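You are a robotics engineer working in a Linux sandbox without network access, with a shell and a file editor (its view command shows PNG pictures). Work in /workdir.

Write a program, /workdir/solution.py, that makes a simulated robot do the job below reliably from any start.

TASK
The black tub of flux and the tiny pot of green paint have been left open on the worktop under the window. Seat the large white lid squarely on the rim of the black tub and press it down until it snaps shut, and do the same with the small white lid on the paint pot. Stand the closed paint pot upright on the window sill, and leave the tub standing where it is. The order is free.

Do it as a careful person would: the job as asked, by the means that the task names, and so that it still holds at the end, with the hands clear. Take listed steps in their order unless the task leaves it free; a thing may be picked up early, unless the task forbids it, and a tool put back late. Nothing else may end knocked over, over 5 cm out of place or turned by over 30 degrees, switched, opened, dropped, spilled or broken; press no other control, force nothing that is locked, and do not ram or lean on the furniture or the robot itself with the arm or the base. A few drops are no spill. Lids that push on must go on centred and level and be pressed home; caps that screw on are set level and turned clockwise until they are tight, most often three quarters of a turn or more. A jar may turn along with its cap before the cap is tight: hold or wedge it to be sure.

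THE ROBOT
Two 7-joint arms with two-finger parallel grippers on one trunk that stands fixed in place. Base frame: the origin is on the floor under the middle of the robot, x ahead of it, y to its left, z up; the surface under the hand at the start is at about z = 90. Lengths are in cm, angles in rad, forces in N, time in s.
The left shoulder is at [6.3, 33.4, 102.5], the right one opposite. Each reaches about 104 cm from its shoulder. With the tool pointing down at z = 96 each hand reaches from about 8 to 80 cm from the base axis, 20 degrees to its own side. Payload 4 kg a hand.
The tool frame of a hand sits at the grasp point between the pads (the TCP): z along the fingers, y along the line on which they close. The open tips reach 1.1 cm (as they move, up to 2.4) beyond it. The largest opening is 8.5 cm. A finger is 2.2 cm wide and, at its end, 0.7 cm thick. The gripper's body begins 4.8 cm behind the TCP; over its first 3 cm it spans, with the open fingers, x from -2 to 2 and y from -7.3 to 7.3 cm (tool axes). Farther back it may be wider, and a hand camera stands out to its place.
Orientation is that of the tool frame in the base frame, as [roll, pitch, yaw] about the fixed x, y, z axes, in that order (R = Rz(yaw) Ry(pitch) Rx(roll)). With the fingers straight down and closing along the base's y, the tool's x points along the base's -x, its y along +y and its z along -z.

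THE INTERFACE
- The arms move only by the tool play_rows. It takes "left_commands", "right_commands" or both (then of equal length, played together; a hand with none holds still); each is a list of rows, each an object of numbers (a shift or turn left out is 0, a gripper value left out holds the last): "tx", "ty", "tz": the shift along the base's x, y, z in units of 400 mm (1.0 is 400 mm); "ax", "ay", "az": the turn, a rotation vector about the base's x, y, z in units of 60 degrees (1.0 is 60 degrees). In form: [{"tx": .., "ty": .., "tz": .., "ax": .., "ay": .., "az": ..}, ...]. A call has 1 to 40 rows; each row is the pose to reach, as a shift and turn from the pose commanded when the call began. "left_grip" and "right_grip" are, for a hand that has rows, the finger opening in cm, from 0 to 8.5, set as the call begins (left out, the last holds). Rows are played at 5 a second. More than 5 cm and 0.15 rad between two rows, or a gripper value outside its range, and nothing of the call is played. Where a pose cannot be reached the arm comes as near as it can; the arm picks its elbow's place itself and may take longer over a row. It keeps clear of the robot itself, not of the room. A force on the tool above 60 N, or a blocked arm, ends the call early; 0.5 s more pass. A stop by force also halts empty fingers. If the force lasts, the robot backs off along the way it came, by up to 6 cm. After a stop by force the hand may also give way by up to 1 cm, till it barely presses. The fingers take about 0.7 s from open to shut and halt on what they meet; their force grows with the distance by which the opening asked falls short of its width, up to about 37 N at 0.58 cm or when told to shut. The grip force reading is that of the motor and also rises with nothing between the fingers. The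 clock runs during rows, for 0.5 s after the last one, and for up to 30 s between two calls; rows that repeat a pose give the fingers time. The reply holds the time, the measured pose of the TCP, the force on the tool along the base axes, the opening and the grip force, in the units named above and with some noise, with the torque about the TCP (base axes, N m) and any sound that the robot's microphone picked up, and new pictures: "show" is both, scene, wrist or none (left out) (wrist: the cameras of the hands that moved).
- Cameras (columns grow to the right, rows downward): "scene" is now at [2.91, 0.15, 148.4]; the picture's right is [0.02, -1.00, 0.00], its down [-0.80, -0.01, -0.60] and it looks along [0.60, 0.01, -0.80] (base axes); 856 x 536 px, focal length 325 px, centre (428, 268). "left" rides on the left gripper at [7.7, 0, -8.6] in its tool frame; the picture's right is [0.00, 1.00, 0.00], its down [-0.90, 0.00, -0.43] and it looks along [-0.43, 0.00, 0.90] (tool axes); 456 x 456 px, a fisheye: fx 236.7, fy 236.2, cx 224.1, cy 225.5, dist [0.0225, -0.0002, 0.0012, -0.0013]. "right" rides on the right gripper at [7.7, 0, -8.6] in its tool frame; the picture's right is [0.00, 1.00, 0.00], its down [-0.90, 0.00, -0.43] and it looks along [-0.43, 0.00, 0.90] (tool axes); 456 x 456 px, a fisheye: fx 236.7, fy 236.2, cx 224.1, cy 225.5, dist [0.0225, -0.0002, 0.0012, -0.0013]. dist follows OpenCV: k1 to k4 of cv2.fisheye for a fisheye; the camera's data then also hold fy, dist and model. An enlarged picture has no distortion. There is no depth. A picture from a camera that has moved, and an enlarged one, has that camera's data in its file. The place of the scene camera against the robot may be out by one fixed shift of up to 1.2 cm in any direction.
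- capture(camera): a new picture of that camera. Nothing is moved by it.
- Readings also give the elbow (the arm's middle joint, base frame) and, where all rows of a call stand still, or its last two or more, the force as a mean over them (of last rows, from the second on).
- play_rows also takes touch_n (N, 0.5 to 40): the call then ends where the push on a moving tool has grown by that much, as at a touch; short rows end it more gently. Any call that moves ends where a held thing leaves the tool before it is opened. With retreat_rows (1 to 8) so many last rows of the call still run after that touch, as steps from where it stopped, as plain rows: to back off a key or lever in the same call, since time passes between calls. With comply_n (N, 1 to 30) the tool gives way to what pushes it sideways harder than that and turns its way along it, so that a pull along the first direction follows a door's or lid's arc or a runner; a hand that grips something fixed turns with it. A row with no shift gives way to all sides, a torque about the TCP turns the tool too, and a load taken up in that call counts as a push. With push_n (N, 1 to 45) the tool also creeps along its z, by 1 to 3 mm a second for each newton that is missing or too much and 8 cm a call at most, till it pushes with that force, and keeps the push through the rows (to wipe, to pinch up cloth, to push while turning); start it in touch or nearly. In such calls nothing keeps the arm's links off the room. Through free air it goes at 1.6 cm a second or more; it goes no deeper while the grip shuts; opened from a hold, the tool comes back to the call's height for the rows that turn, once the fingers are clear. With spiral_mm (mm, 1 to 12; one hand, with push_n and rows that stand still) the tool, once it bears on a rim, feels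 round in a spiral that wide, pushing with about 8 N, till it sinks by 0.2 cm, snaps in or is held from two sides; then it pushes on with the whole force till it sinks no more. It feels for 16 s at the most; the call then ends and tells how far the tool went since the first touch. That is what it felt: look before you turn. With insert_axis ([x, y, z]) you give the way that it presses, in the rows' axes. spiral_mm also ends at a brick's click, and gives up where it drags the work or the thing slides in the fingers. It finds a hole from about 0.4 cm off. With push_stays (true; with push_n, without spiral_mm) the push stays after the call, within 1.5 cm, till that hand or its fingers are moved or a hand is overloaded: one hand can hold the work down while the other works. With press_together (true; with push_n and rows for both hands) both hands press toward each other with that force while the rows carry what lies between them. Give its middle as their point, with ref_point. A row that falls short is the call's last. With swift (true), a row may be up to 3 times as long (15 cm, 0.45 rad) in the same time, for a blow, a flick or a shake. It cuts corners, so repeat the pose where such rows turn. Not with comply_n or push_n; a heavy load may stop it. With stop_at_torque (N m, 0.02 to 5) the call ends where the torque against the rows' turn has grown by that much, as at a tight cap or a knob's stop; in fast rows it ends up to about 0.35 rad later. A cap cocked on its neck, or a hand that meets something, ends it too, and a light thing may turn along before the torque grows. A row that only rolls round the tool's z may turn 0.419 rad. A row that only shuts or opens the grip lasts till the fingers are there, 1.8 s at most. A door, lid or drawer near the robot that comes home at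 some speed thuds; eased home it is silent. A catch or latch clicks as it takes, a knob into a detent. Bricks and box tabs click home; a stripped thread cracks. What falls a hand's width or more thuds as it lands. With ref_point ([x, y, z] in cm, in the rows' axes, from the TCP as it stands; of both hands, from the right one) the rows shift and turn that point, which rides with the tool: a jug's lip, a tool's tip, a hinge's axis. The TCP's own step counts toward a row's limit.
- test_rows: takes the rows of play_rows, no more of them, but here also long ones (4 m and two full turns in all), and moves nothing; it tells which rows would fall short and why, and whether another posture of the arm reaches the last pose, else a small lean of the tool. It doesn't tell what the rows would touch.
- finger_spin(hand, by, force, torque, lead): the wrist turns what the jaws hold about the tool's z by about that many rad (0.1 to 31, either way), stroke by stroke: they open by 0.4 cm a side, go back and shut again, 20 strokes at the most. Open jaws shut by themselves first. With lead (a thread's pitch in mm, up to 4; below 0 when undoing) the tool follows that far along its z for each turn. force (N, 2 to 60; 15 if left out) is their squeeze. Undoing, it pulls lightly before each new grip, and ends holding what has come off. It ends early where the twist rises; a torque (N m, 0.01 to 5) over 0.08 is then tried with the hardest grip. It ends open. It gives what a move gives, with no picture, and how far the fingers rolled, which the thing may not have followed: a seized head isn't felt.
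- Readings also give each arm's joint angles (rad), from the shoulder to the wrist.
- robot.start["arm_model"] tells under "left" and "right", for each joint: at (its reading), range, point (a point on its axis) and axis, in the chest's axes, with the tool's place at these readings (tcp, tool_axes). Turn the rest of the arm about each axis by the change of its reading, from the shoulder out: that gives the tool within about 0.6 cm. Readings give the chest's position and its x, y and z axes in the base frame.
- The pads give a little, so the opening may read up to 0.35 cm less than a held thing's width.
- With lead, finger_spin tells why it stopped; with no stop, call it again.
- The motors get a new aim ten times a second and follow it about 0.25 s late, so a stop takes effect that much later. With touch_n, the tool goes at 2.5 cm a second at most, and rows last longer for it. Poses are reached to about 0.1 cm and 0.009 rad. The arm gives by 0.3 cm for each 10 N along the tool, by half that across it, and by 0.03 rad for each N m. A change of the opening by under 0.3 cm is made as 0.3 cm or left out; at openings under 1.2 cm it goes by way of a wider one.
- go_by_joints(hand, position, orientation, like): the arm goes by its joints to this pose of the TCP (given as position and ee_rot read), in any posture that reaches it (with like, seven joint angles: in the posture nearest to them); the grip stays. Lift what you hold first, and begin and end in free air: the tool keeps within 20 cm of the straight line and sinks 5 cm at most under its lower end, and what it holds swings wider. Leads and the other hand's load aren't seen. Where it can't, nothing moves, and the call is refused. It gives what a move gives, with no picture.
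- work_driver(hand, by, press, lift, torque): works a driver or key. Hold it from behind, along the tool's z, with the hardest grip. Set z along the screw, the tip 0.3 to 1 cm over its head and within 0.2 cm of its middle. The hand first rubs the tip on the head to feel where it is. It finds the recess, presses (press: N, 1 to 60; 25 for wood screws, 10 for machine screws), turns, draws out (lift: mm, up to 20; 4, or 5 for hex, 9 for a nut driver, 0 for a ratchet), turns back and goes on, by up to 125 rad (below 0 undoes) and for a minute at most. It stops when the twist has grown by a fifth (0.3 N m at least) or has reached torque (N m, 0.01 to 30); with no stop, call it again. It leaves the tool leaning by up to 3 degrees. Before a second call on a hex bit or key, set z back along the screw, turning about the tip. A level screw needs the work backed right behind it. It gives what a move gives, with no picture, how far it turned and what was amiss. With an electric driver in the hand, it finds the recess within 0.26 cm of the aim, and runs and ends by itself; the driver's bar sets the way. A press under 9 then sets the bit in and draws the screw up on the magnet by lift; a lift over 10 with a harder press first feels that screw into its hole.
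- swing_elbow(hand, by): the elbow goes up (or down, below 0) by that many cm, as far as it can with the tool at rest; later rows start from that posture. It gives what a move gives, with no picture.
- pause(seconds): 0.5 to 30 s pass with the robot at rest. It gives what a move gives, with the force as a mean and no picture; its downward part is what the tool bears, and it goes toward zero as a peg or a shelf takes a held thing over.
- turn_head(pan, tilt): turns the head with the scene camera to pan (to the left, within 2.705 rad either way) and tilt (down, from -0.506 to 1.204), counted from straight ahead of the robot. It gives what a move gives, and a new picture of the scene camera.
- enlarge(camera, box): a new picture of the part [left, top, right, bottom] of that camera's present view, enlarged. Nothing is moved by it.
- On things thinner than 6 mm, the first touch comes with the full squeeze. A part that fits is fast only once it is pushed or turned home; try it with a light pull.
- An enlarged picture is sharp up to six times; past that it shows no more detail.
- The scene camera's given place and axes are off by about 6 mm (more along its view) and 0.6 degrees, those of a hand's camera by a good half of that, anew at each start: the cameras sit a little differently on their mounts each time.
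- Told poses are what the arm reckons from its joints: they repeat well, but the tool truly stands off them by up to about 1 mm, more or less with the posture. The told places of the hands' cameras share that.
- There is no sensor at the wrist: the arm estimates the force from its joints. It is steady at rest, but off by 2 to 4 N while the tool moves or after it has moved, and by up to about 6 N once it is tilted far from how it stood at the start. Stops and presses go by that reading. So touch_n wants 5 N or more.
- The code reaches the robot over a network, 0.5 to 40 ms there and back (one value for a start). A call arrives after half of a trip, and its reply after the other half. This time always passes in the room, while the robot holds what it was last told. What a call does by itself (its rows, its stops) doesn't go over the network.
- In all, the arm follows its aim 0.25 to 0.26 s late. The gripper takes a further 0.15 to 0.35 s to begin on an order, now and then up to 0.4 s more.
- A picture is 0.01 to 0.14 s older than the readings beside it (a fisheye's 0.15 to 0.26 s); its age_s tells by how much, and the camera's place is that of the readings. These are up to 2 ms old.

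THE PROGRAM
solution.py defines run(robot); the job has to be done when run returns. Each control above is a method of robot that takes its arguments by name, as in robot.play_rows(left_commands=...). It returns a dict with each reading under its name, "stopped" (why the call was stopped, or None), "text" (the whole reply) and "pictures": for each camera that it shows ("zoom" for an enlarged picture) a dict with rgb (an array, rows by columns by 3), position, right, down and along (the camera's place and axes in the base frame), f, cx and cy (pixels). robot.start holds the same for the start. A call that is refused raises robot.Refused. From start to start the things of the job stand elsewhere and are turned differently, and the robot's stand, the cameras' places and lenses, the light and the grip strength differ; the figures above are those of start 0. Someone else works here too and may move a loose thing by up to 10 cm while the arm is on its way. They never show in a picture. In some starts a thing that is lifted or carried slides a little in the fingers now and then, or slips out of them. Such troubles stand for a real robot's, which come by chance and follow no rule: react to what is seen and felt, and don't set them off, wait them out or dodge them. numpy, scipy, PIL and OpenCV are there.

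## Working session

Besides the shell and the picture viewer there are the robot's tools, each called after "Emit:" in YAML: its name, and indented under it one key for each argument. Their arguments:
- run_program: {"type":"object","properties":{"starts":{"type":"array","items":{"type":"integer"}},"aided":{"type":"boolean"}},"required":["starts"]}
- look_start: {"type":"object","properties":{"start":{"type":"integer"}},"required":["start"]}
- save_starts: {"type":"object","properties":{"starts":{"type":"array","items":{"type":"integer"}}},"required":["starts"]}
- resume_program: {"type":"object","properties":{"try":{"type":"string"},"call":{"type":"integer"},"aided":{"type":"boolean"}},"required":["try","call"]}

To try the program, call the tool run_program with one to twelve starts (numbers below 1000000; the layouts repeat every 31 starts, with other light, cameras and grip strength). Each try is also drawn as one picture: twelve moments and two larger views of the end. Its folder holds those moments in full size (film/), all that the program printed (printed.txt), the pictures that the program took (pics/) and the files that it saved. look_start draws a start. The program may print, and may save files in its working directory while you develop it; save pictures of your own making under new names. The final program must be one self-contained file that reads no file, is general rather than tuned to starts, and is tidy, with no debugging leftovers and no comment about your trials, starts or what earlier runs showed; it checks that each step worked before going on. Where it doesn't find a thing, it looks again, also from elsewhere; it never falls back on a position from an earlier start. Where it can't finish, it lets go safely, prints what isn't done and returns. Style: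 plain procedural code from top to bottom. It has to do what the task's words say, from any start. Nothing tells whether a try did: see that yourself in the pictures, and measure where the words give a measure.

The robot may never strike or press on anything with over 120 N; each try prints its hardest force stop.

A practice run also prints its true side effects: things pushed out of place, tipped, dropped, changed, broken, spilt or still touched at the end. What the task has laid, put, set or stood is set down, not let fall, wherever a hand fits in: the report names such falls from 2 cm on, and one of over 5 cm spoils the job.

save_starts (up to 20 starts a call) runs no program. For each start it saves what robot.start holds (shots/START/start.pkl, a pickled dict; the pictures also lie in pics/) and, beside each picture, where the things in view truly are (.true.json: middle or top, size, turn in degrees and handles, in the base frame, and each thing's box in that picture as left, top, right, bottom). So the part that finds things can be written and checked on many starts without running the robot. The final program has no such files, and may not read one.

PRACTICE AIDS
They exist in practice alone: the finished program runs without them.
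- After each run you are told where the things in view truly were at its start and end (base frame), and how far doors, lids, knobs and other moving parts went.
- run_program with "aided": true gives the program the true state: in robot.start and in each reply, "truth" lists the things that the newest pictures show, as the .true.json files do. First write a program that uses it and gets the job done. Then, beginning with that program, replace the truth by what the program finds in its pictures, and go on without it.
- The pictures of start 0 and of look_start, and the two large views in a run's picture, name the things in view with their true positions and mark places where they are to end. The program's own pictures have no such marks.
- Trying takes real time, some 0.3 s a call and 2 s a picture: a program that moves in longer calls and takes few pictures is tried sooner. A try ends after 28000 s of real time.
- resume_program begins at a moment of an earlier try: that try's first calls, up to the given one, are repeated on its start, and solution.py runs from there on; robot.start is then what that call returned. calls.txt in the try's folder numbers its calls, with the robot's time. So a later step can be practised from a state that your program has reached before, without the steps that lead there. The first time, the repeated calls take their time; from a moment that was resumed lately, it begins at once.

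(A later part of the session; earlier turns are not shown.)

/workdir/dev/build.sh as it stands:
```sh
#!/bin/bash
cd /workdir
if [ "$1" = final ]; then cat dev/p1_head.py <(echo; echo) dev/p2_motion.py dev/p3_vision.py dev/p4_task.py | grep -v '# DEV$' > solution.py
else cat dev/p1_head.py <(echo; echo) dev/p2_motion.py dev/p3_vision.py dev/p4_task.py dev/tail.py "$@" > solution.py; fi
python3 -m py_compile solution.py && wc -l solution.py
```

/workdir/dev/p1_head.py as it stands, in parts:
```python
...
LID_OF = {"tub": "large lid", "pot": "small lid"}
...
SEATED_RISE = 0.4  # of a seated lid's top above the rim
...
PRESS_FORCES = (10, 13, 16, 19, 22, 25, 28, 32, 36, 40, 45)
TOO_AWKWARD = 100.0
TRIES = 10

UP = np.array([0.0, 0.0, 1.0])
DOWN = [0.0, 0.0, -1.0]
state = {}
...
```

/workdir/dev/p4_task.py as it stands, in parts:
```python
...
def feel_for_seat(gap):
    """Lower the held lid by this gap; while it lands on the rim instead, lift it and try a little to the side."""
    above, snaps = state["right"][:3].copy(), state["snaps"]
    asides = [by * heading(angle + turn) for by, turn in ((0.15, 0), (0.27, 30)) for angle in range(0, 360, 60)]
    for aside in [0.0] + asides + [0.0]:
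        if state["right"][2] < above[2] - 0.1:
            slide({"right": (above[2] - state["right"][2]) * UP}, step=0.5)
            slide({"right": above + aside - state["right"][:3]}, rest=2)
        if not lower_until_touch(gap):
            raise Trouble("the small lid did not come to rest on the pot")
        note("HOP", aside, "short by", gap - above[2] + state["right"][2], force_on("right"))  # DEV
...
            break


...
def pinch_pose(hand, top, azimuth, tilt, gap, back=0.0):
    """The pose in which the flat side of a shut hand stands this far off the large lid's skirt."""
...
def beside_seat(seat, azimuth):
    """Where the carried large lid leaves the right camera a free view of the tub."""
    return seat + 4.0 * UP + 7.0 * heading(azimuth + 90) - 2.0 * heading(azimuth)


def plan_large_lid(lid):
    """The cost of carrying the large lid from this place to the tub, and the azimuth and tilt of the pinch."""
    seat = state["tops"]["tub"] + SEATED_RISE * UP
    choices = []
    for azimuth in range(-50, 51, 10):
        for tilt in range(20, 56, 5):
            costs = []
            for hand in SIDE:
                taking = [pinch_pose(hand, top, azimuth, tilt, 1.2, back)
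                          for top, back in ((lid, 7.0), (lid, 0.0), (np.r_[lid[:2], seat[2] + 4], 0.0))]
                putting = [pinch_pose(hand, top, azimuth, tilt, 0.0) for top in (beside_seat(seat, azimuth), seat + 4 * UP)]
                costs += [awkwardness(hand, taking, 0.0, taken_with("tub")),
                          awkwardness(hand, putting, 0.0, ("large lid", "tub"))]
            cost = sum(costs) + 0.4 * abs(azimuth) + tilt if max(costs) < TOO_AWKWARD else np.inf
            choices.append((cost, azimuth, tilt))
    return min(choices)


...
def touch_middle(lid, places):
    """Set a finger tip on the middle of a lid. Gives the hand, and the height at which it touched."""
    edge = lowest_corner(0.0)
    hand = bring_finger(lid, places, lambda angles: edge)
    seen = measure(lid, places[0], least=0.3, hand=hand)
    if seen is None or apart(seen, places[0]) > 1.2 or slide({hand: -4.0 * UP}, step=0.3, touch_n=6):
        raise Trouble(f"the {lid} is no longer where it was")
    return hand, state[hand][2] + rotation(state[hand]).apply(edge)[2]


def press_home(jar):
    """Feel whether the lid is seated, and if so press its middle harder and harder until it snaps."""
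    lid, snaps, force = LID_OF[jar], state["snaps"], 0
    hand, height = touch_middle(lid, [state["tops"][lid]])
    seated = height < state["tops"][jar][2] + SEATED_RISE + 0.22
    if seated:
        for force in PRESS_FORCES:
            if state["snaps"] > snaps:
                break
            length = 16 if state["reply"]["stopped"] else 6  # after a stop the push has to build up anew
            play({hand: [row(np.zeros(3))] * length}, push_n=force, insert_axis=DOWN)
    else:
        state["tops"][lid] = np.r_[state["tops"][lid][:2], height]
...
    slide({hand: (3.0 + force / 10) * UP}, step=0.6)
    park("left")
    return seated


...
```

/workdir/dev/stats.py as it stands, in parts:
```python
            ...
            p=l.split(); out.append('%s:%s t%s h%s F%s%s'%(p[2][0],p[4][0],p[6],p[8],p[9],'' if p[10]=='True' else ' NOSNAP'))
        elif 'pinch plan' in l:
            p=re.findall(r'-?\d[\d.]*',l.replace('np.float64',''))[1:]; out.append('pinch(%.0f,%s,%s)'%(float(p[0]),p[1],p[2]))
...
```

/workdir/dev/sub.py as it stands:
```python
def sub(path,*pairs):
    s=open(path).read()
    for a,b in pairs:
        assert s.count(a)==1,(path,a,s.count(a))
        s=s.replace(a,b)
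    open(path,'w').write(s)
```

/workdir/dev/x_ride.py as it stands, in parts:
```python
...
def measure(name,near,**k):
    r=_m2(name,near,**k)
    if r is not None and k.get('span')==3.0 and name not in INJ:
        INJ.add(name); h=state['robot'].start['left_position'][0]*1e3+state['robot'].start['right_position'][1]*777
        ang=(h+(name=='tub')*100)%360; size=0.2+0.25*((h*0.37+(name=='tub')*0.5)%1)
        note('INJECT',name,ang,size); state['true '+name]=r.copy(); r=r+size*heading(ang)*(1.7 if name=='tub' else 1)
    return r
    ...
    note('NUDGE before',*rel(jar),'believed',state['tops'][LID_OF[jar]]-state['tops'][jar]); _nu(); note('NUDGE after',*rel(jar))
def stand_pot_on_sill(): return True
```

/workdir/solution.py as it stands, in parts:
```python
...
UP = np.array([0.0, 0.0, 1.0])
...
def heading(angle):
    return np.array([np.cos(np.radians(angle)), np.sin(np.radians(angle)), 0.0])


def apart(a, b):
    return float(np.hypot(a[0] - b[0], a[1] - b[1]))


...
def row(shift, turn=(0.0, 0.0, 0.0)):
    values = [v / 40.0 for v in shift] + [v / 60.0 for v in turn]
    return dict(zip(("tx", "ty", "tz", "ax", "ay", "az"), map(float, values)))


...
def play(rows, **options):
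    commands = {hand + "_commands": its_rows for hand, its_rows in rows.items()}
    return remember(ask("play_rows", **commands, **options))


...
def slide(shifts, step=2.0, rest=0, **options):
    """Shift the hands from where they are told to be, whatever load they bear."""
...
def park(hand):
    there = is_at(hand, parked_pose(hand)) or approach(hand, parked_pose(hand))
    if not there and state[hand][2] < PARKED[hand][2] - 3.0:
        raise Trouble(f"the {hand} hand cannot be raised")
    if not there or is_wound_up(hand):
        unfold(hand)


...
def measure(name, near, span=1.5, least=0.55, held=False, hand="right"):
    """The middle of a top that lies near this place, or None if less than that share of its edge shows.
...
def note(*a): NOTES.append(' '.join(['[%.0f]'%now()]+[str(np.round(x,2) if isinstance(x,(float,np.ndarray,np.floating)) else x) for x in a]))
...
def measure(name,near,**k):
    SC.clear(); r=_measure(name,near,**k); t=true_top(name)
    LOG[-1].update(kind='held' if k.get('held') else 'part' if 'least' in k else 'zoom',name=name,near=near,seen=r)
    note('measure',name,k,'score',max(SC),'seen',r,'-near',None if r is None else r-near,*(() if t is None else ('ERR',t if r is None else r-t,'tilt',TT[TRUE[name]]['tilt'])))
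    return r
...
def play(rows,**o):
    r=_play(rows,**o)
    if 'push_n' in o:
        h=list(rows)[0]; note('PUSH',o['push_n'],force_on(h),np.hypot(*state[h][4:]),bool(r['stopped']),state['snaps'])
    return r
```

```bash
cd /workdir; python3 - <<'EOF'
import glob,re
seen=set()
for f in sorted(glob.glob('runs/*/notes.txt')):
    L=open(f).read().split('\n'); tk=None
    for i,l in enumerate(L):
        if re.match(r'\[\d+\] measure small lid \{(\'least\': 0.45)?\} ',l): tk=l
        if 'left the tool' in l:
            s=f.split('start')[1].split('/')[0]
            pos=re.findall(r'\] \[(.*?)\]',l)
            print(f[5:-10], l.split()[0], 'took',tk.split()[0] if tk else None, re.search(r'seen \[(.*?)\]',tk)[1] if tk and 'seen [' in tk else '', '| at', ' '.join(pos[-1].split()[:3]) if pos else l[-60:], re.search(r'row \d+',l)[0])
EOF
ls runs/*/notes.txt | sed 's/.*start//; s/\/.*//' | sort -un | wc -l
```

```text
020_start1 [61] took [55]  51.04 -31.96  91.2  | at 'stopped in row row 6
020_start1 [81] took [76]  56.6  -25.07  91.2  | at 'stopped in row row 3
020_start14 [62] took [56]  55.95 -27.05  91.2  | at 'stopped in row row 9
020_start16 [62] took [56]  56.   -32.08  91.2  | at 'stopped in row row 3
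022_start123 [62] took [57]  46.03 -27.03  91.2  | at 'stopped in row row 3
023_start126 [95] took [89]  37.77 -35.25  91.2  | at 'stopped in row row 9
025_start8 [65] took [58]  56.04 -26.97  91.2  | at 'stopped in row row 10
57
```

```bash
cd /workdir; sed -i 's/PRESS_FORCES\[max(PRESS_FORCES.index(force) - (state\["snaps"\] > snaps), 0)\] if force else 0/PRESS_FORCES[max(PRESS_FORCES.index(force) - (state["snaps"] > snaps), 0)] if force else 0/' dev/p4_task.py; python3 - <<'EOF'
p='dev/stats.py'
s=open(p).read()
s=s.replace("        elif 'pinch plan' in l:","        elif ' HOP ' in l: out.append('hop'+l.split('short by')[1].split()[0])\n        elif 'finger' in l: pass\n        elif 'pinch plan' in l:")
open(p,'w').write(s)
EOF
dev/build.sh
```

```text
1175 solution.py
```

Emit:
run_program:
  starts: [217,218,219,220,221,222,223,224,225,226,227,228]
  aided: true

```text
start 217: the program ran to its end; ended at 224 s after 150 calls; force stops 0; side effects: none; picture: runs/032_start217/film.png
truly, at the start (base frame, cm): flux tub middle [41.7, -14.1, 95.6], turned 125.0 degrees; paint tester pot middle [66.9, -28.5, 92.6], turned 8.0 degrees; garden window sill top [83.0, -7.5, 99.6], turned -90.0 degrees; flux tub lid middle [46.0, 15.0, 90.6], turned -90.0 degrees; paint tester pot lid middle [46.0, -32.0, 90.6], turned -90.0 degrees; stubby screwdriver middle [79.5, 13.0, 101.2], turned -85.0 degrees
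truly, at the end (base frame, cm): flux tub middle [41.5, -14.1, 95.6], turned 125.0 degrees; paint tester pot middle [81.8, -25.1, 102.2], turned 9.0 degrees; garden window sill top [83.0, -7.5, 99.6], turned -90.0 degrees; mug middle [34.4, 56.7, 94.5], turned 110.0 degrees; flux tub lid middle [41.5, -14.1, 100.9], turned -90.0 degrees; masking tape middle [82.8, -46.0, 101.9], turned -90.0 degrees; crumpled rag middle [84.1, 41.8, 117.4]; wipes box middle [82.8, 39.0, 107.1], turned -90.0 degrees; paint tester pot lid middle [81.8, -25.1, 104.5], turned -86.0 degrees
Done: close the paint pot
Done: stand the pot on the sill
Done: close the flux tub

start 218: the program ran to its end; ended at 225 s after 151 calls; force stops 0; side effects: none; picture: runs/032_start218/film.png
truly, at the start (base frame, cm): flux tub middle [61.6, -4.4, 95.6], turned 144.0 degrees; paint tester pot middle [75.7, -6.8, 92.6], turned 106.0 degrees; garden window sill top [88.0, -7.5, 99.6], turned -90.0 degrees; flux tub lid middle [51.0, 15.0, 90.6], turned -90.0 degrees; paint tester pot lid middle [51.0, -32.0, 90.6], turned -90.0 degrees
truly, at the end (base frame, cm): flux tub middle [61.0, -4.3, 95.6], turned 144.0 degrees; paint tester pot middle [86.8, -12.9, 102.2], turned 90.0 degrees; garden window sill top [88.0, -7.5, 99.6], turned -90.0 degrees; mug middle [39.4, 56.7, 94.5], turned 110.0 degrees; masking tape middle [87.8, -46.0, 101.9], turned -90.0 degrees; crumpled rag middle [89.1, 41.8, 117.4]; wipes box middle [87.8, 39.0, 107.1], turned -90.0 degrees; flux tub lid middle [61.0, -4.3, 100.9], turned -90.0 degrees
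Done: close the paint pot
Done: stand the pot on the sill
Done: close the flux tub

start 219: the program ran to its end; ended at 228 s after 153 calls; force stops 0; side effects: none; picture: runs/032_start219/film.png
truly, at the start (base frame, cm): flux tub middle [64.0, 11.6, 95.6], turned -128.0 degrees; paint tester pot middle [55.6, -11.9, 92.6], turned 164.0 degrees; garden window sill top [83.0, -2.5, 99.6], turned -90.0 degrees; mug middle [34.4, 61.7, 94.5], turned 110.0 degrees; paint tester pot lid middle [46.0, -27.0, 90.6], turned -90.0 degrees
truly, at the end (base frame, cm): flux tub middle [63.8, 11.6, 95.6], turned -129.0 degrees; paint tester pot middle [81.6, -21.1, 102.2], turned 149.0 degrees; garden window sill top [83.0, -2.5, 99.6], turned -90.0 degrees; mug middle [34.4, 61.7, 94.5], turned 110.0 degrees; wipes box middle [82.8, 44.0, 107.1], turned -90.0 degrees; crumpled rag middle [84.1, 46.8, 117.4]; masking tape middle [82.8, -41.0, 101.9], turned -90.0 degrees; paint tester pot lid middle [81.6, -21.1, 104.5], turned -91.0 degrees
Done: close the paint pot
Done: stand the pot on the sill
Done: close the flux tub

start 220: the program ran to its end; ended at 229 s after 151 calls; force stops 0; side effects: none; picture: runs/032_start220/film.png
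truly, at the start (base frame, cm): flux tub middle [68.6, 8.3, 95.6], turned 20.0 degrees; paint tester pot middle [72.2, -19.0, 92.6], turned -4.0 degrees; garden window sill top [88.0, -7.5, 99.6], turned -90.0 degrees; mug middle [39.4, 56.7, 94.5], turned 110.0 degrees; paint tester pot lid middle [51.0, -32.0, 90.6], turned -90.0 degrees; store door lever middle [11.2, 86.8, 105.0], turned to -0.0 degrees (shut 0.0, open 40.0)
truly, at the end (base frame, cm): flux tub middle [68.4, 8.2, 95.6], turned 21.0 degrees; paint tester pot middle [86.8, -23.1, 102.2], turned -10.0 degrees; garden window sill top [88.0, -7.5, 99.6], turned -90.0 degrees; mug middle [39.4, 56.7, 94.5], turned 110.0 degrees; masking tape middle [87.8, -46.0, 101.9], turned -90.0 degrees; crumpled rag middle [89.1, 41.8, 117.4]; wipes box middle [87.8, 39.0, 107.1], turned -90.0 degrees
truly, parts that move: store door lever turns from 0 (shut) to 40 (open) degrees: -0 at the start, -0 to -0 on the way, -0 at the end
Done: close the paint pot
Done: stand the pot on the sill
Done: close the flux tub

start 221: the program ran to its end; ended at 231 s after 154 calls; force stops 0; side effects: none; picture: runs/032_start221/film.png
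truly, at the start (base frame, cm): flux tub middle [73.5, 0.4, 95.6], turned -7.0 degrees; paint tester pot middle [48.2, -5.9, 92.6], turned -24.0 degrees; garden window sill top [88.0, -2.5, 99.6], turned -90.0 degrees; flux tub lid middle [51.0, 20.0, 90.6], turned -90.0 degrees; paint tester pot lid middle [51.0, -27.0, 90.6], turned -90.0 degrees
truly, at the end (base frame, cm): flux tub middle [73.2, 0.4, 95.6], turned -7.0 degrees; paint tester pot middle [86.8, -20.0, 102.2], turned -48.0 degrees; garden window sill top [88.0, -2.5, 99.6], turned -90.0 degrees; mug middle [39.4, 61.7, 94.5], turned 110.0 degrees; wipes box middle [87.8, 44.0, 107.1], turned -90.0 degrees; crumpled rag middle [89.1, 46.8, 117.4]; masking tape middle [87.8, -41.0, 101.9], turned -90.0 degrees
Done: close the paint pot
Done: stand the pot on the sill
Done: close the flux tub

start 222: the program ran to its end; ended at 280 s after 195 calls; force stops 0; side effects: none; picture: runs/032_start222/film.png
truly, at the start (base frame, cm): flux tub middle [70.2, 7.6, 95.6], turned 47.0 degrees; paint tester pot middle [47.8, 0.5, 92.6], turned -33.0 degrees; garden window sill top [88.0, -2.5, 99.6], turned -90.0 degrees; paint tester pot lid middle [51.0, -27.0, 90.6], turned -90.0 degrees; flux tub lid middle [51.0, 20.0, 90.6], turned -90.0 degrees
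truly, at the end (base frame, cm): flux tub middle [70.0, 7.6, 95.6], turned 47.0 degrees; paint tester pot middle [86.7, -16.9, 102.2], turned -61.0 degrees; garden window sill top [88.0, -2.5, 99.6], turned -90.0 degrees; mug middle [39.4, 61.7, 94.5], turned 110.0 degrees; wipes box middle [87.8, 44.0, 107.1], turned -90.0 degrees; crumpled rag middle [89.1, 46.8, 117.4]; masking tape middle [87.8, -41.0, 101.9], turned -90.0 degrees
Trying again: the right hand was stopped: stopped in row 4 (right hand): the held thing left the tool; the commanded pose is now the measured one.
Trying again: the right hand was stopped: stopped in row 5 (right hand): the held thing left the tool; the commanded pose is now the measured one.
Done: close the paint pot
Done: stand the pot on the sill
Done: close the flux tub

start 223: the program ran to its end; ended at 225 s after 154 calls; force stops 0; side effects: none; picture: runs/032_start223/film.png
truly, at the start (base frame, cm): flux tub middle [66.2, -17.8, 95.6], turned 21.0 degrees; paint tester pot middle [56.4, -42.7, 92.6], turned 72.0 degrees; garden window sill top [83.0, -7.5, 99.6], turned -90.0 degrees; paint tester pot lid middle [46.0, -32.0, 90.6], turned -90.0 degrees; flux tub lid middle [46.0, 15.0, 90.6], turned -90.0 degrees; stubby screwdriver middle [79.5, 13.0, 101.2], turned -85.0 degrees
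truly, at the end (base frame, cm): flux tub middle [66.0, -17.8, 95.6], turned 22.0 degrees; paint tester pot middle [81.9, -26.9, 102.2], turned 88.0 degrees; garden window sill top [83.0, -7.5, 99.6], turned -90.0 degrees; mug middle [34.4, 56.7, 94.5], turned 110.0 degrees; flux tub lid middle [66.0, -17.8, 100.9], turned -90.0 degrees; masking tape middle [82.8, -46.0, 101.9], turned -90.0 degrees; crumpled rag middle [84.1, 41.8, 117.4]; wipes box middle [82.8, 39.0, 107.1], turned -90.0 degrees; paint tester pot lid middle [81.9, -26.9, 104.5], turned -87.0 degrees
Done: close the paint pot
Done: stand the pot on the sill
Done: close the flux tub

start 224: the program ran to its end; ended at 234 s after 151 calls; force stops 0; side effects: none; picture: runs/032_start224/film.png
truly, at the start (base frame, cm): flux tub middle [65.6, 16.6, 95.6], turned 95.0 degrees; paint tester pot middle [43.6, -1.6, 92.6], turned 179.0 degrees; garden window sill top [83.0, -2.5, 99.6], turned -90.0 degrees; flux tub lid middle [46.0, 20.0, 90.6], turned -90.0 degrees; paint tester pot lid middle [46.0, -27.0, 90.6], turned -90.0 degrees; stubby screwdriver middle [79.5, 18.0, 101.2], turned -85.0 degrees
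truly, at the end (base frame, cm): flux tub middle [65.6, 16.5, 95.6], turned 95.0 degrees; paint tester pot middle [81.9, -18.0, 102.2], turned 150.0 degrees; garden window sill top [83.0, -2.5, 99.6], turned -90.0 degrees; mug middle [34.4, 61.7, 94.5], turned 110.0 degrees; wipes box middle [82.8, 44.0, 107.1], turned -90.0 degrees; crumpled rag middle [84.1, 46.8, 117.4]; masking tape middle [82.8, -41.0, 101.9], turned -90.0 degrees; flux tub lid middle [65.6, 16.5, 100.9], turned -91.0 degrees
Done: close the paint pot
Done: stand the pot on the sill
Done: close the flux tub

start 225: the program ran to its end; ended at 236 s after 153 calls; force stops 0; side effects: none; picture: runs/032_start225/film.png
truly, at the start (base frame, cm): flux tub middle [78.5, 16.2, 95.6], turned 66.0 degrees; paint tester pot middle [76.6, -2.6, 92.6], turned 93.0 degrees; garden window sill top [93.0, -2.5, 99.6], turned -90.0 degrees; paint tester pot lid middle [56.0, -27.0, 90.6], turned -90.0 degrees; flux tub lid middle [56.0, 20.0, 90.6], turned -90.0 degrees
truly, at the end (base frame, cm): flux tub middle [78.2, 16.3, 95.6], turned 67.0 degrees; paint tester pot middle [91.8, -12.1, 102.2], turned 84.0 degrees; garden window sill top [93.0, -2.5, 99.6], turned -90.0 degrees; mug middle [44.4, 61.7, 94.5], turned 110.0 degrees
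Done: close the paint pot
Done: stand the pot on the sill
Done: close the flux tub

start 226: the program ran to its end; ended at 243 s after 170 calls; force stops 0; side effects: none; picture: runs/032_start226/film.png
truly, at the start (base frame, cm): flux tub middle [44.8, 7.9, 95.6], turned 19.0 degrees; paint tester pot middle [63.9, -7.3, 92.6], turned -9.0 degrees; garden window sill top [88.0, 2.5, 99.6], turned -90.0 degrees; paint tester pot lid middle [51.0, -22.0, 90.6], turned -90.0 degrees; flux tub lid middle [51.0, 25.0, 90.6], turned -90.0 degrees
truly, at the end (base frame, cm): flux tub middle [44.5, 7.9, 95.6], turned 19.0 degrees; paint tester pot middle [86.9, -16.9, 102.2], turned -22.0 degrees; garden window sill top [88.0, 2.5, 99.6], turned -90.0 degrees; mug middle [39.4, 66.7, 94.5], turned 110.0 degrees; wipes box middle [87.8, 49.0, 107.1], turned -90.0 degrees; crumpled rag middle [89.1, 51.8, 117.4]; masking tape middle [87.8, -36.0, 101.9], turned -90.0 degrees
Trying again: the right hand was stopped: stopped in row 5 (right hand): the held thing left the tool; the commanded pose is now the measured one.
Done: close the paint pot
Done: stand the pot on the sill
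Done: close the flux tub

start 227: the program ran to its end; ended at 218 s after 150 calls; force stops 0; side effects: none; picture: runs/032_start227/film.png
truly, at the start (base frame, cm): flux tub middle [58.6, -3.5, 95.6], turned -43.0 degrees; paint tester pot middle [69.1, -22.9, 92.6], turned 23.0 degrees; garden window sill top [88.0, -2.5, 99.6], turned -90.0 degrees; flux tub lid middle [51.0, 20.0, 90.6], turned -90.0 degrees; paint tester pot lid middle [51.0, -27.0, 90.6], turned -90.0 degrees
truly, at the end (base frame, cm): flux tub middle [58.4, -3.5, 95.6], turned -43.0 degrees; paint tester pot middle [86.9, -22.8, 102.2], turned 21.0 degrees; garden window sill top [88.0, -2.5, 99.6], turned -90.0 degrees; mug middle [39.4, 61.7, 94.5], turned 110.0 degrees; wipes box middle [87.8, 44.0, 107.1], turned -90.0 degrees; crumpled rag middle [89.1, 46.8, 117.4]; masking tape middle [87.8, -41.0, 101.9], turned -90.0 degrees; flux tub lid middle [58.4, -3.5, 100.9], turned -91.0 degrees
Done: close the paint pot
Done: stand the pot on the sill
Done: close the flux tub

start 228: the program ran to its end; ended at 237 s after 149 calls; force stops 0; side effects: none; picture: runs/032_start228/film.png
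truly, at the start (base frame, cm): flux tub middle [44.3, -10.1, 95.6], turned 91.0 degrees; paint tester pot middle [44.6, -23.0, 92.6], turned -94.0 degrees; garden window sill top [93.0, -2.5, 99.6], turned -90.0 degrees; flux tub lid middle [56.0, 20.0, 90.6], turned -90.0 degrees; paint tester pot lid middle [56.0, -27.0, 90.6], turned -90.0 degrees
truly, at the end (base frame, cm): flux tub middle [44.2, -10.1, 95.6], turned 91.0 degrees; paint tester pot middle [91.6, -22.1, 102.2], turned -142.0 degrees; garden window sill top [93.0, -2.5, 99.6], turned -90.0 degrees; mug middle [44.4, 61.7, 94.5], turned 110.0 degrees; flux tub lid middle [44.2, -10.1, 100.9], turned -90.0 degrees
Done: close the paint pot
Done: stand the pot on the sill
Done: close the flux tub
```

```bash
cd /workdir; python3 dev/stats.py '032_*' | grep -v "^joints" | cut -c1-190
```

```text
032_start217 hop-0.05 | s:r t5.0 h95.59 F16 | pinch(0,0,20) | seat [-0.2  0.1  0.4] tilt 0 | l:l t6.0 h101.56 F22
032_start218 hop0.08 | s:r t21.0 h95.58 F19 | pinch(0,0,20) | seat [0.  0.  0.4] tilt 0 | l:r t6.0 h101.57 F32
032_start219 hop-0.04 | s:r t5.0 h95.57 F19 | pinch(0,0,25) | seat [0.  0.  0.4] tilt 0 | l:l t6.0 h101.58 F28
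032_start220 hop0.0 | s:r t10.0 h95.58 F16 | pinch(0,10,25) | seat [0.  0.  0.4] tilt 0 | l:l t16.0 h101.38 F28
032_start221 hop0.06 | s:r t5.0 h95.61 F22 | pinch(0,0,25) | seat [0.  0.  0.4] tilt 0 | l:l t27.0 h101.52 F25
032_start222 SLIP[64] | SLIP[85] | hop-0.07 | s:r t5.0 h95.59 F16 | pinch(0,10,25) | seat [0.  0.  0.4] tilt 0 | l:l t21.0 h101.57 F19
032_start223 hop0.12 | s:r t5.0 h95.6 F19 | pinch(0,0,30) | seat [0.  0.  0.4] tilt 0 | UNFOLD | l:r t6.0 h101.62 F19
032_start224 hop0.14 | s:r t5.0 h95.55 F16 | pinch(0,10,30) | seat [0.  0.  0.4] tilt 0 | UNFOLD | l:l t6.0 h101.56 F25
032_start225 hop-0.01 | s:r t26.0 h95.56 F16 | pinch(0,20,45) | seat [0.  0.  0.4] tilt 0 | UNFOLD | l:l t26.0 h101.58 F25
032_start226 SLIP[64] | hop0.02 | s:r t5.0 h95.56 F22 | pinch(0,30,20) | seat [0.  0.  0.4] tilt 0 | l:l t6.0 h101.58 F19
032_start227 hop-0.05 | s:r t5.0 h95.56 F19 | pinch(0,0,20) | seat [0.  0.  0.4] tilt 0 | l:r t5.0 h101.54 F19
032_start228 hop-0.01 | s:r t5.0 h95.55 F16 | pinch(0,0,20) | seat [0.  0.  0.4] tilt 0 | UNFOLD | l:l t6.0 h101.59 F32
tub {'span': 1.0}                          n= 24 score min 0.93 med 0.96  err mean [0.   0.02 0.  ] rms [0.13 0.17 0.  ] max [0.36 0.59 0.  ]
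pot {'span': 1.0}                          n= 27 score min 0.93 med 0.94  err mean [0.   0.01 0.  ] rms [0.12 0.16 0.  ] max [0.35 0.53 0.  ]
small lid {'span': 1.0}                    n= 63 score min 0.86 med 0.91  err mean [0.01 0.01 0.02] rms [0.1  0.13 0.04] max [0.33 0.57 0.1 ]
small lid {'least': 0.45}                  n= 27 score min 0.84 med 0.90  err mean [0.04 0.   0.04] rms [0.08 0.08 0.07] max [0.18 0.22 0.1 ]
pot {'span': 3.0}                          n= 12 score min 0.90 med 0.93  err mean [0. 0. 0.] rms [0.08 0.07 0.  ] max [0.19 0.14 0.  ]
small lid {'held': True}                   n= 50 score min 0.69 med 0.92  err mean [0.02 0.   0.  ] rms [0.08 0.09 0.06] max [0.19 0.22 0.17]
small lid {'least': 0.3, 'hand': 'right'}  n= 12 score min 0.58 med 0.64  err mean [-0.04  0.01  0.  ] rms [0.18 0.09 0.  ] max [0.42 0.2  0.  ]
large lid {'span': 1.0}                    n= 24 score min 0.88 med 0.96  err mean [ 0.02 -0.01  0.  ] rms [0.07 0.08 0.  ] max [0.14 0.2  0.  ]
large lid {'least': 0.22}                  n= 12 score min 0.47 med 0.51  err mean [ 0.03 -0.07  0.  ] rms [0.18 0.1  0.  ] max [0.37 0.18 0.  ]
tub {'span': 3.0, 'least': 0.4}            n= 12 score min 0.69 med 0.71  err mean [ 0.01 -0.03  0.  ] rms [0.07 0.07 0.  ] max [0.14 0.13 0.  ]
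large lid {'least': 0.3, 'hand': 'left'}   n=  9 score min 0.59 med 0.66  err mean [ 0.05 -0.05  0.  ] rms [0.22 0.16 0.  ] max [0.3  0.28 0.  ]
large lid {'least': 0.3, 'hand': 'right'}  n=  3 score min 0.71 med 0.72  err mean [ 0.07 -0.07  0.  ] rms [0.09 0.07 0.  ] max [0.12 0.09 0.  ]
```

```bash
cd /workdir; cat > /tmp/e.py <<'EOF'
from sub import sub
sub('dev/p4_task.py',
('''    seen = measure(lid, places[0], least=0.3, hand=hand)
    if seen is None or apart(seen, places[0]) > 1.2 or slide({hand: -4.0 * UP}, step=0.3, touch_n=6):
''','''    if measure(lid, places[0], least=0.3, hand=hand) is None or slide({hand: -4.0 * UP}, step=0.3, touch_n=6):
'''))
EOF
PYTHONPATH=dev python3 /tmp/e.py; dev/build.sh final; python3 -m pyflakes solution.py 2>&1 | head; awk 'length>120{print FILENAME": "FNR": "length}' solution.py; grep -n "note(\|DEV\|truth\|open(" solution.py; for c in $(grep -o "^[A-Z_]* =" solution.py | tr -d ' ='); do n=$(grep -c "\b$c\b" solution.py); [ $n -lt 2 ] && echo unused $c; done; for f in $(grep -o "^def [a-z_]*" solution.py | cut -c5-); do n=$(grep -c "\b$f\b" solution.py); [ $n -lt 2 ] && echo unused $f; done; sed -n '/^def feel_for_seat/,/^def carry_pot/p;/^# -* under a finger/,$p' solution.py
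```

```text
1101 solution.py
python3.13: No module named pyflakes
solution.py: 845: 124
solution.py: 1086: 122
def feel_for_seat(gap):
    """Lower the held lid by this gap; while it lands on the rim instead, lift it and try a little to the side."""
    above, snaps = state["right"][:3].copy(), state["snaps"]
    asides = [by * heading(angle + turn) for by, turn in ((0.15, 0), (0.27, 30)) for angle in range(0, 360, 60)]
    for aside in [0.0] + asides + [0.0]:
        if state["right"][2] < above[2] - 0.1:
            slide({"right": (above[2] - state["right"][2]) * UP}, step=0.5)
            slide({"right": above + aside - state["right"][:3]}, rest=2)
        if not lower_until_touch(gap):
            raise Trouble("the small lid did not come to rest on the pot")
        if above[2] - state["right"][2] > gap - 0.45 or state["snaps"] > snaps:
            break


def put_on_small_lid(taking, putting):
    pot, own = state["tops"]["pot"], taken_with("pot")
    in_hand = take(lid_hold, taking, own)
    hold, load = state["right"].copy(), np.r_[in_hand, RADIUS["small lid"]]
    try:
        slide({"right": 2.5 * UP}, step=1.0)
        travel("right", pose_with(in_hand, pot - 6.0 * heading(putting[0]) + 3.0 * UP, putting), load, own)
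        seen = measure("pot", pot, span=3.0)
        if seen is None:
            raise Trouble("the pot is no longer where it was")
        state["tops"]["pot"] = seen
        seat = seen + SEATED_RISE * UP
        slide({"right": seat + 2.0 * UP - held_top(in_hand)}, rest=2)
        for _ in range(3):
            top = held_top(in_hand)
            if apart(top, seat) < 0.06:
                break
            slide({"right": (seat - top) * (1 - UP)}, rest=2)
        feel_for_seat(top[2] - seat[2])
    except Trouble:
        put_back(hold, load, ("small lid",), in_hand)
        raise
    state["tops"]["small lid"] = seat
    let_go()


def carry_pot(goal, tilts):
# ---------------------------------------------------------------- under a finger tip

def bring_finger(lid, places, tip_for):
    """Bring the tip of a shut hand that reaches all these places over the first of them. Gives that hand."""
    def plan_for(hand):
        def cost_of(angles):
            poses = [pose_with(tip_for(angles), place + lift * UP, angles) for place in places for lift in (0, 2.5)]
            return awkwardness(hand, poses, 0.0, taken_with(JAR_OF[lid]))
        return best_lean(hand, places[0], range(5, 51, 5), cost_of) + (hand,)

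    cost, azimuth, tilt, hand = min(plan_for(hand) for hand in (SIDE if lid == "large lid" else ["right"]))
    if cost >= TOO_AWKWARD:
        raise Trouble(f"there is no room for a hand over the {lid}")
    if hand == "left":
        park("right")
    set_grip(hand, 0.0)
    angles = leaning(azimuth, tilt)
    travel(hand, pose_with(tip_for(angles), places[0] + 2.5 * UP, angles))
    return hand


def touch_middle(lid, places):
    """Set a finger tip on the middle of a lid. Gives the hand, and the height at which it touched."""
    edge = lowest_corner(0.0)
    hand = bring_finger(lid, places, lambda angles: edge)
    if measure(lid, places[0], least=0.3, hand=hand) is None or slide({hand: -4.0 * UP}, step=0.3, touch_n=6):
        raise Trouble(f"the {lid} is no longer where it was")
    return hand, state[hand][2] + rotation(state[hand]).apply(edge)[2]


def press_home(jar):
    """Feel whether the lid is seated, and if so press its middle harder and harder until it snaps."""
    lid, snaps, force = LID_OF[jar], state["snaps"], 0
    hand, height = touch_middle(lid, [state["tops"][lid]])
    seated = height < state["tops"][jar][2] + SEATED_RISE + 0.22
    if seated:
        for force in PRESS_FORCES:
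            if state["snaps"] > snaps:
                break
            length = 16 if state["reply"]["stopped"] else 6  # after a stop the push has to build up anew
            play({hand: [row(np.zeros(3))] * length}, push_n=force, insert_axis=DOWN)
    else:
        state["tops"][lid] = np.r_[state["tops"][lid][:2], height]
    slide({hand: (3.0 + force / 10) * UP}, step=0.6)
    park("left")
    return seated


def nudge_large_lid():
    """Push a lid that rides on the tub's rim sideways, from the side that overhangs, so that it drops into its seat."""
    lid, tub = state["tops"]["large lid"], state["tops"]["tub"]
    outward = heading(np.degrees(np.arctan2(lid[1] - tub[1], lid[0] - tub[0])))
    start, end = (tub + (RADIUS["large lid"] + beyond) * outward - 0.1 * UP for beyond in (apart(lid, tub) + 1.1, -0.1))

    def leading_corner(angles):
        corners = [[x * FINGER_HALF_WIDTH, y * 0.7, tip_reach(0.0) - 0.3] for x in (-1, 1) for y in (-1, 1)]
        return corners[np.argmin(rotation(np.r_[0, 0, 0, angles]).apply(corners) @ (outward + 0.3 * UP))]

    hand = bring_finger("large lid", [start, end], leading_corner)
    if slide({hand: -2.5 * UP}, step=0.4, touch_n=6):
        slide({hand: end - start}, step=0.12, rest=2)
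        slide({hand: 1.0 * outward}, step=0.12)
    slide({hand: 4.0 * UP})
    park("left")


def make_room(lid, cost_at):
    """Slide a lid over the worktop, clear of the other things, to a place from which it can be carried."""
    top = state["tops"][lid]

    def is_clear(goal):
        return 36.0 < goal[0] < state["sill"] - RADIUS[lid] - 2.0 and all(
            apart(place, other) > min(apart(top, other), RADIUS[lid] + RADIUS[name] + 1.0) - 0.01
            for name, other in state["tops"].items() if name != lid for place in np.linspace(top, goal, 11))

    goals = [top + distance * heading(angle) for distance in (6.0, 12.0) for angle in range(0, 360, 45)]
    costs = [cost_at(goal) + apart(goal, top) if is_clear(goal) else np.inf for goal in goals]
    if lies_on(JAR_OF[lid]) or min(costs) == np.inf:
        raise Trouble(f"there is no room to take the {lid}")
    goal = goals[int(np.argmin(costs))]
    hand, _ = touch_middle(lid, [top, goal])
    slide({hand: goal - top}, step=0.5, push_n=6, insert_axis=DOWN)
    state["tops"][lid] = goal
    slide({hand: 4.0 * UP}, step=0.6)
    park("left")


# ---------------------------------------------------------------- the job

def lies_on(jar):
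    return state["tops"][LID_OF[jar]][2] > WORKTOP_Z + HEIGHT[jar]


def taken_with(jar):
    """The things that a hand may come close to when it goes for this jar's lid."""
    return (LID_OF[jar], jar) if lies_on(jar) else (LID_OF[jar],)


def resting_top(lid, place):
    """Where a lid's top comes to lie when it is let go at this place."""
    alone, on_jar = levels_of(lid)
    jar = JAR_OF[lid]
    return np.r_[place[:2], on_jar if apart(place, state["tops"][jar]) < RADIUS[jar] else alone]


def close(jar, snaps):
    """Press a lid home if it is seated, or else put it on. True once a snap beyond these was heard."""
    lid = LID_OF[jar]
    top = find(lid)
    if not lies_on(jar):
        find(jar)
    elif state["snaps"] == snaps:
        if jar not in state["tops"] or apart(top, state["tops"][jar]) > 1.5:
            state["tops"][jar] = np.r_[top[:2], WORKTOP_Z + HEIGHT[jar]]
        if not press_home(jar) and jar == "tub" and state["nudges"] < 3:
            state["nudges"] += 1
            nudge_large_lid()
            return False
    if state["snaps"] > snaps:
        return True
    plan, put_on = (plan_large_lid, put_on_large_lid) if jar == "tub" else (plan_small_lid, put_on_small_lid)
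    cost, *hold = plan(state["tops"][lid])
    if cost < np.inf:
        put_on(*hold)
    else:
        make_room(lid, lambda place: plan(place)[0])
    return False


def draw_back():
    for hand in SIDE:
        if not is_at(hand, parked_pose(hand)):
            slide({hand: 3.0 * UP - 2.0 * rotation(state[hand]).apply(UP)})
    park("left")


def persist(step, *arguments):
    """Repeat a step until it tells that it is done. False if it never does."""
    for _ in range(TRIES):
        try:
            if step(*arguments):
                return True
        except Trouble as trouble:
            print(f"Trying again: {trouble}.")
            draw_back()
    return False


def run(robot):
    state.clear()
    state.update(robot=robot, snaps=0, nudges=0, yaw={"left": 0.0, "right": 0.0}, tops={}, sill=np.inf, mount=np.zeros(6))
    remember(robot.start)
    done = {"close the paint pot": False, "stand the pot on the sill": False, "close the flux tub": False}
    try:
        for hand in SIDE:
            unfold(hand)
        survey()
        persist(calibrate)
        done["close the paint pot"] = persist(close, "pot", state["snaps"])
        done["stand the pot on the sill"] = done["close the paint pot"] and persist(stand_pot_on_sill)
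        done["close the flux tub"] = persist(close, "tub", state["snaps"])
        park("right")
    except Trouble as trouble:
        print(f"Stopped: {trouble}.")
    for step, is_done in done.items():
        print("Done:" if is_done else "NOT done:", step)
```

```bash
cd /workdir; cat > /tmp/e.py <<'EOF'
from sub import sub
sub('dev/p1_head.py',
('TOO_AWKWARD = 100.0\n','''SEAT_SEARCH = ([(0.0, 0)] + [(0.15, angle) for angle in range(0, 360, 60)]  # distances and directions
               + [(0.27, angle) for angle in range(30, 360, 60)] + [(0.0, 0)])
TOO_AWKWARD = 100.0
'''),
('TRIES = 10\n','NUDGES = 3\nTRIES = 12\n'))
p='dev/p4_task.py'
s=open(p).read()
a=s.index('def press_home'); b=s.index('def nudge_large_lid')
s=s[:a]+'''def press_home(jar):
    """Press a lid's middle harder and harder until it snaps. False, and no press, if it feels too high to be seated."""
    lid, snaps = LID_OF[jar], state["snaps"]
    top, seat = state["tops"][lid], state["tops"][jar][2] + SEATED_RISE
    hand, height = touch_middle(lid, [top])
    seated, touched, force = height < seat + 0.22, state[hand].copy(), 0
    state["tops"][lid] = np.r_[top[:2], seat if seated else height]
    if seated:
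        for force in PRESS_FORCES:
            if state["snaps"] > snaps or state[hand][2] < touched[2] - 1.0:
                break
            length = 16 if state["reply"]["stopped"] else 6  # after a stop the push has to build up anew
            play({hand: [row(np.zeros(3))] * length}, push_n=force, insert_axis=DOWN)
    note("press", lid, hand, 0, np.hypot(*state[hand][4:]).round(), True, height, PRESS_FORCES[max(PRESS_FORCES.index(force) - (state["snaps"] > snaps), 0)] if force else 0, state["snaps"] > snaps)  # DEV
    slide({hand: (3.0 + force / 10) * UP}, step=0.6)
    park("left")
    return seated


'''+s[b:]
open(p,'w').write(s)
sub(p,('''    asides = [by * heading(angle + turn) for by, turn in ((0.15, 0), (0.27, 30)) for angle in range(0, 360, 60)]
    for aside in [0.0] + asides + [0.0]:
''','''    for distance, angle in SEAT_SEARCH:
'''),
('above + aside - state','above + distance * heading(angle) - state'),
('note("HOP", aside,','note("HOP", distance, angle,'),
('state["nudges"] < 3','state["nudges"] < NUDGES'),
('''                putting = [pinch_pose(hand, top, azimuth, tilt, 0.0) for top in (beside_seat(seat, azimuth), seat + 4 * UP)]
''','''                putting = [pinch_pose(hand, top, azimuth, tilt, 0.0)
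                           for top in (beside_seat(seat, azimuth), seat + 4 * UP)]
'''),
('''    state.update(robot=robot, snaps=0, nudges=0, yaw={"left": 0.0, "right": 0.0}, tops={}, sill=np.inf, mount=np.zeros(6))
''','''    state.update(robot=robot, yaw={"left": 0.0, "right": 0.0}, mount=np.zeros(6),
                 tops={}, sill=np.inf, snaps=0, nudges=0)
'''))
EOF
PYTHONPATH=dev python3 /tmp/e.py; dev/build.sh final;  awk 'length>120{print FILENAME": "FNR": "length}' solution.py; dev/build.sh dev/x_ride.py; sed -i 's/^def stand_pot_on_sill(): return True$//' dev/x_ride.py; sed -i 's/size=0.2+0.25\*/size=0.14+0.2*/' dev/x_ride.py; dev/build.sh dev/x_ride.py
```

```text
1105 solution.py
1207 solution.py
1207 solution.py
```

Emit:
run_program:
  starts: [229,230,231,232,234,235,236,237]
  aided: true

```text
start 229: the program ran to its end; ended at 314 s after 209 calls; force stops 0; side effects: none; picture: runs/033_start229/film.png
truly, at the start (base frame, cm): flux tub middle [76.7, 12.1, 95.6], turned 73.0 degrees; paint tester pot middle [50.2, -1.9, 92.6], turned -113.0 degrees; garden window sill top [93.0, -2.5, 99.6], turned -90.0 degrees; flux tub lid middle [56.0, 20.0, 90.6], turned -90.0 degrees; paint tester pot lid middle [56.0, -27.0, 90.6], turned -90.0 degrees
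truly, at the end (base frame, cm): flux tub middle [76.8, 12.0, 95.6], turned 73.0 degrees; paint tester pot middle [91.7, -18.0, 102.2], turned -138.0 degrees; garden window sill top [93.0, -2.5, 99.6], turned -90.0 degrees; mug middle [44.4, 61.7, 94.5], turned 110.0 degrees
Done: close the paint pot
Done: stand the pot on the sill
Done: close the flux tub

start 230: the program ran to its end; ended at 325 s after 230 calls; force stops 0; side effects: none; picture: runs/033_start230/film.png
truly, at the start (base frame, cm): flux tub middle [80.0, -11.8, 95.6], turned -102.0 degrees; paint tester pot middle [67.6, -22.8, 92.6], turned 3.0 degrees; garden window sill top [93.0, -7.5, 99.6], turned -90.0 degrees; paint tester pot lid middle [56.0, -32.0, 90.6], turned -90.0 degrees; flux tub lid middle [56.0, 15.0, 90.6], turned -90.0 degrees
truly, at the end (base frame, cm): flux tub middle [79.9, -11.8, 95.6], turned -101.0 degrees; paint tester pot middle [91.9, -27.9, 102.2], turned -4.0 degrees; garden window sill top [93.0, -7.5, 99.6], turned -90.0 degrees; mug middle [44.4, 56.7, 94.5], turned 110.0 degrees
Done: close the paint pot
Done: stand the pot on the sill
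Done: close the flux tub

start 231: the program ran to its end; ended at 350 s after 254 calls; force stops 0; side effects: none; picture: runs/033_start231/film.png
truly, at the start (base frame, cm): flux tub middle [73.9, 1.7, 95.6], turned 28.0 degrees; paint tester pot middle [80.9, -17.6, 92.6], turned -2.0 degrees; garden window sill top [93.0, -2.5, 99.6], turned -90.0 degrees; paint tester pot lid middle [56.0, -27.0, 90.6], turned -90.0 degrees; flux tub lid middle [56.0, 20.0, 90.6], turned -90.0 degrees
truly, at the end (base frame, cm): flux tub middle [74.0, 1.7, 95.6], turned 29.0 degrees; paint tester pot middle [91.7, -20.0, 102.2], turned -4.0 degrees; garden window sill top [93.0, -2.5, 99.6], turned -90.0 degrees; mug middle [44.4, 61.7, 94.5], turned 110.0 degrees
Done: close the paint pot
Done: stand the pot on the sill
Done: close the flux tub

start 232: the program ran to its end; ended at 359 s after 234 calls; force stops 0; side effects: none; picture: runs/033_start232/film.png
truly, at the start (base frame, cm): flux tub middle [76.3, 16.4, 95.6], turned 1.0 degrees; paint tester pot middle [70.9, -7.5, 92.6], turned 45.0 degrees; garden window sill top [93.0, -2.5, 99.6], turned -90.0 degrees; paint tester pot lid middle [56.0, -27.0, 90.6], turned -90.0 degrees; flux tub lid middle [56.0, 20.0, 90.6], turned -90.0 degrees
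truly, at the end (base frame, cm): flux tub middle [76.3, 16.6, 95.6], turned -1.0 degrees; paint tester pot middle [91.9, -15.9, 102.2], turned 35.0 degrees; garden window sill top [93.0, -2.5, 99.6], turned -90.0 degrees; mug middle [44.4, 61.7, 94.5], turned 110.0 degrees
Trying again: the right hand was stopped: stopped in row 7 (right hand): the held thing left the tool; the commanded pose is now the measured one.
Done: close the paint pot
Done: stand the pot on the sill
Done: close the flux tub

start 234: the program ran to its end; ended at 393 s after 245 calls; force stops 0; side effects: none; picture: runs/033_start234/film.png
truly, at the start (base frame, cm): flux tub middle [53.4, 5.9, 95.6], turned -2.0 degrees; paint tester pot middle [65.8, -13.4, 92.6], turned -164.0 degrees; garden window sill top [88.0, -2.5, 99.6], turned -90.0 degrees; flux tub lid middle [51.0, 20.0, 90.6], turned -90.0 degrees; paint tester pot lid middle [51.0, -27.0, 90.6], turned -90.0 degrees; stubby screwdriver middle [84.5, 18.0, 101.2], turned -85.0 degrees
truly, at the end (base frame, cm): flux tub middle [53.3, 5.8, 95.6], turned -2.0 degrees; paint tester pot middle [86.9, -20.0, 102.2], turned -174.0 degrees; garden window sill top [88.0, -2.5, 99.6], turned -90.0 degrees; mug middle [39.4, 61.7, 94.5], turned 110.0 degrees; wipes box middle [87.8, 44.0, 107.1], turned -90.0 degrees; crumpled rag middle [89.1, 46.8, 117.4]; masking tape middle [87.8, -41.0, 101.9], turned -90.0 degrees
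Done: close the paint pot
Done: stand the pot on the sill
Done: close the flux tub

start 235: the program ran to its end; ended at 332 s after 253 calls; force stops 0; side effects: none; picture: runs/033_start235/film.png
truly, at the start (base frame, cm): flux tub middle [63.7, 10.3, 95.6], turned 15.0 degrees; paint tester pot middle [70.8, -17.4, 92.6], turned 66.0 degrees; garden window sill top [83.0, -2.5, 99.6], turned -90.0 degrees; mug middle [34.4, 61.7, 94.5], turned 110.0 degrees; paint tester pot lid middle [46.0, -27.0, 90.6], turned -90.0 degrees
truly, at the end (base frame, cm): flux tub middle [63.4, 10.3, 95.6], turned 14.0 degrees; paint tester pot middle [81.8, -20.9, 102.2], turned 62.0 degrees; garden window sill top [83.0, -2.5, 99.6], turned -90.0 degrees; mug middle [34.4, 61.7, 94.5], turned 110.0 degrees; wipes box middle [82.8, 44.0, 107.1], turned -90.0 degrees; crumpled rag middle [84.1, 46.8, 117.4]; masking tape middle [82.8, -41.0, 101.9], turned -90.0 degrees; paint tester pot lid middle [81.8, -20.9, 104.5], turned -92.0 degrees
Trying again: the right hand was stopped: stopped in row 9 (right hand): the held thing left the tool; the commanded pose is now the measured one.
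Done: close the paint pot
Done: stand the pot on the sill
Done: close the flux tub

start 236: the program ran to its end; ended at 273 s after 195 calls; force stops 0; side effects: none; picture: runs/033_start236/film.png
truly, at the start (base frame, cm): flux tub middle [70.9, -7.2, 95.6], turned -118.0 degrees; paint tester pot middle [48.9, -14.4, 92.6], turned 44.0 degrees; garden window sill top [88.0, -2.5, 99.6], turned -90.0 degrees; flux tub lid middle [51.0, 20.0, 90.6], turned -90.0 degrees; paint tester pot lid middle [51.0, -27.0, 90.6], turned -90.0 degrees
truly, at the end (base frame, cm): flux tub middle [70.9, -6.9, 95.6], turned -115.0 degrees; paint tester pot middle [87.1, -22.1, 102.2], turned 27.0 degrees; garden window sill top [88.0, -2.5, 99.6], turned -90.0 degrees; mug middle [39.4, 61.7, 94.5], turned 110.0 degrees; wipes box middle [87.8, 44.0, 107.1], turned -90.0 degrees; crumpled rag middle [89.1, 46.8, 117.4]; masking tape middle [87.8, -41.0, 101.9], turned -90.0 degrees
Done: close the paint pot
Done: stand the pot on the sill
Done: close the flux tub

start 237: the program ran to its end; ended at 328 s after 202 calls; force stops 0; side effects: none; picture: runs/033_start237/film.png
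truly, at the start (base frame, cm): flux tub middle [70.2, 9.0, 95.6], turned -177.0 degrees; paint tester pot middle [47.6, -10.4, 92.6], turned -62.0 degrees; garden window sill top [93.0, -7.5, 99.6], turned -90.0 degrees; mug middle [44.4, 56.7, 94.5], turned 110.0 degrees; store door lever middle [16.2, 86.8, 105.0], turned to -0.0 degrees (shut 0.0, open 40.0); paint tester pot lid middle [56.0, -32.0, 90.6], turned -90.0 degrees
truly, at the end (base frame, cm): flux tub middle [70.0, 9.0, 95.6], turned -177.0 degrees; paint tester pot middle [91.9, -22.0, 102.2], turned -73.0 degrees; garden window sill top [93.0, -7.5, 99.6], turned -90.0 degrees; mug middle [44.4, 56.7, 94.5], turned 110.0 degrees
truly, parts that move: store door lever turns from 0 (shut) to 40 (open) degrees: -0 at the start, -0 to -0 on the way, -0 at the end
Trying again: the right hand did not get to where it was sent.
Done: close the paint pot
Done: stand the pot on the sill
Done: close the flux tub
```

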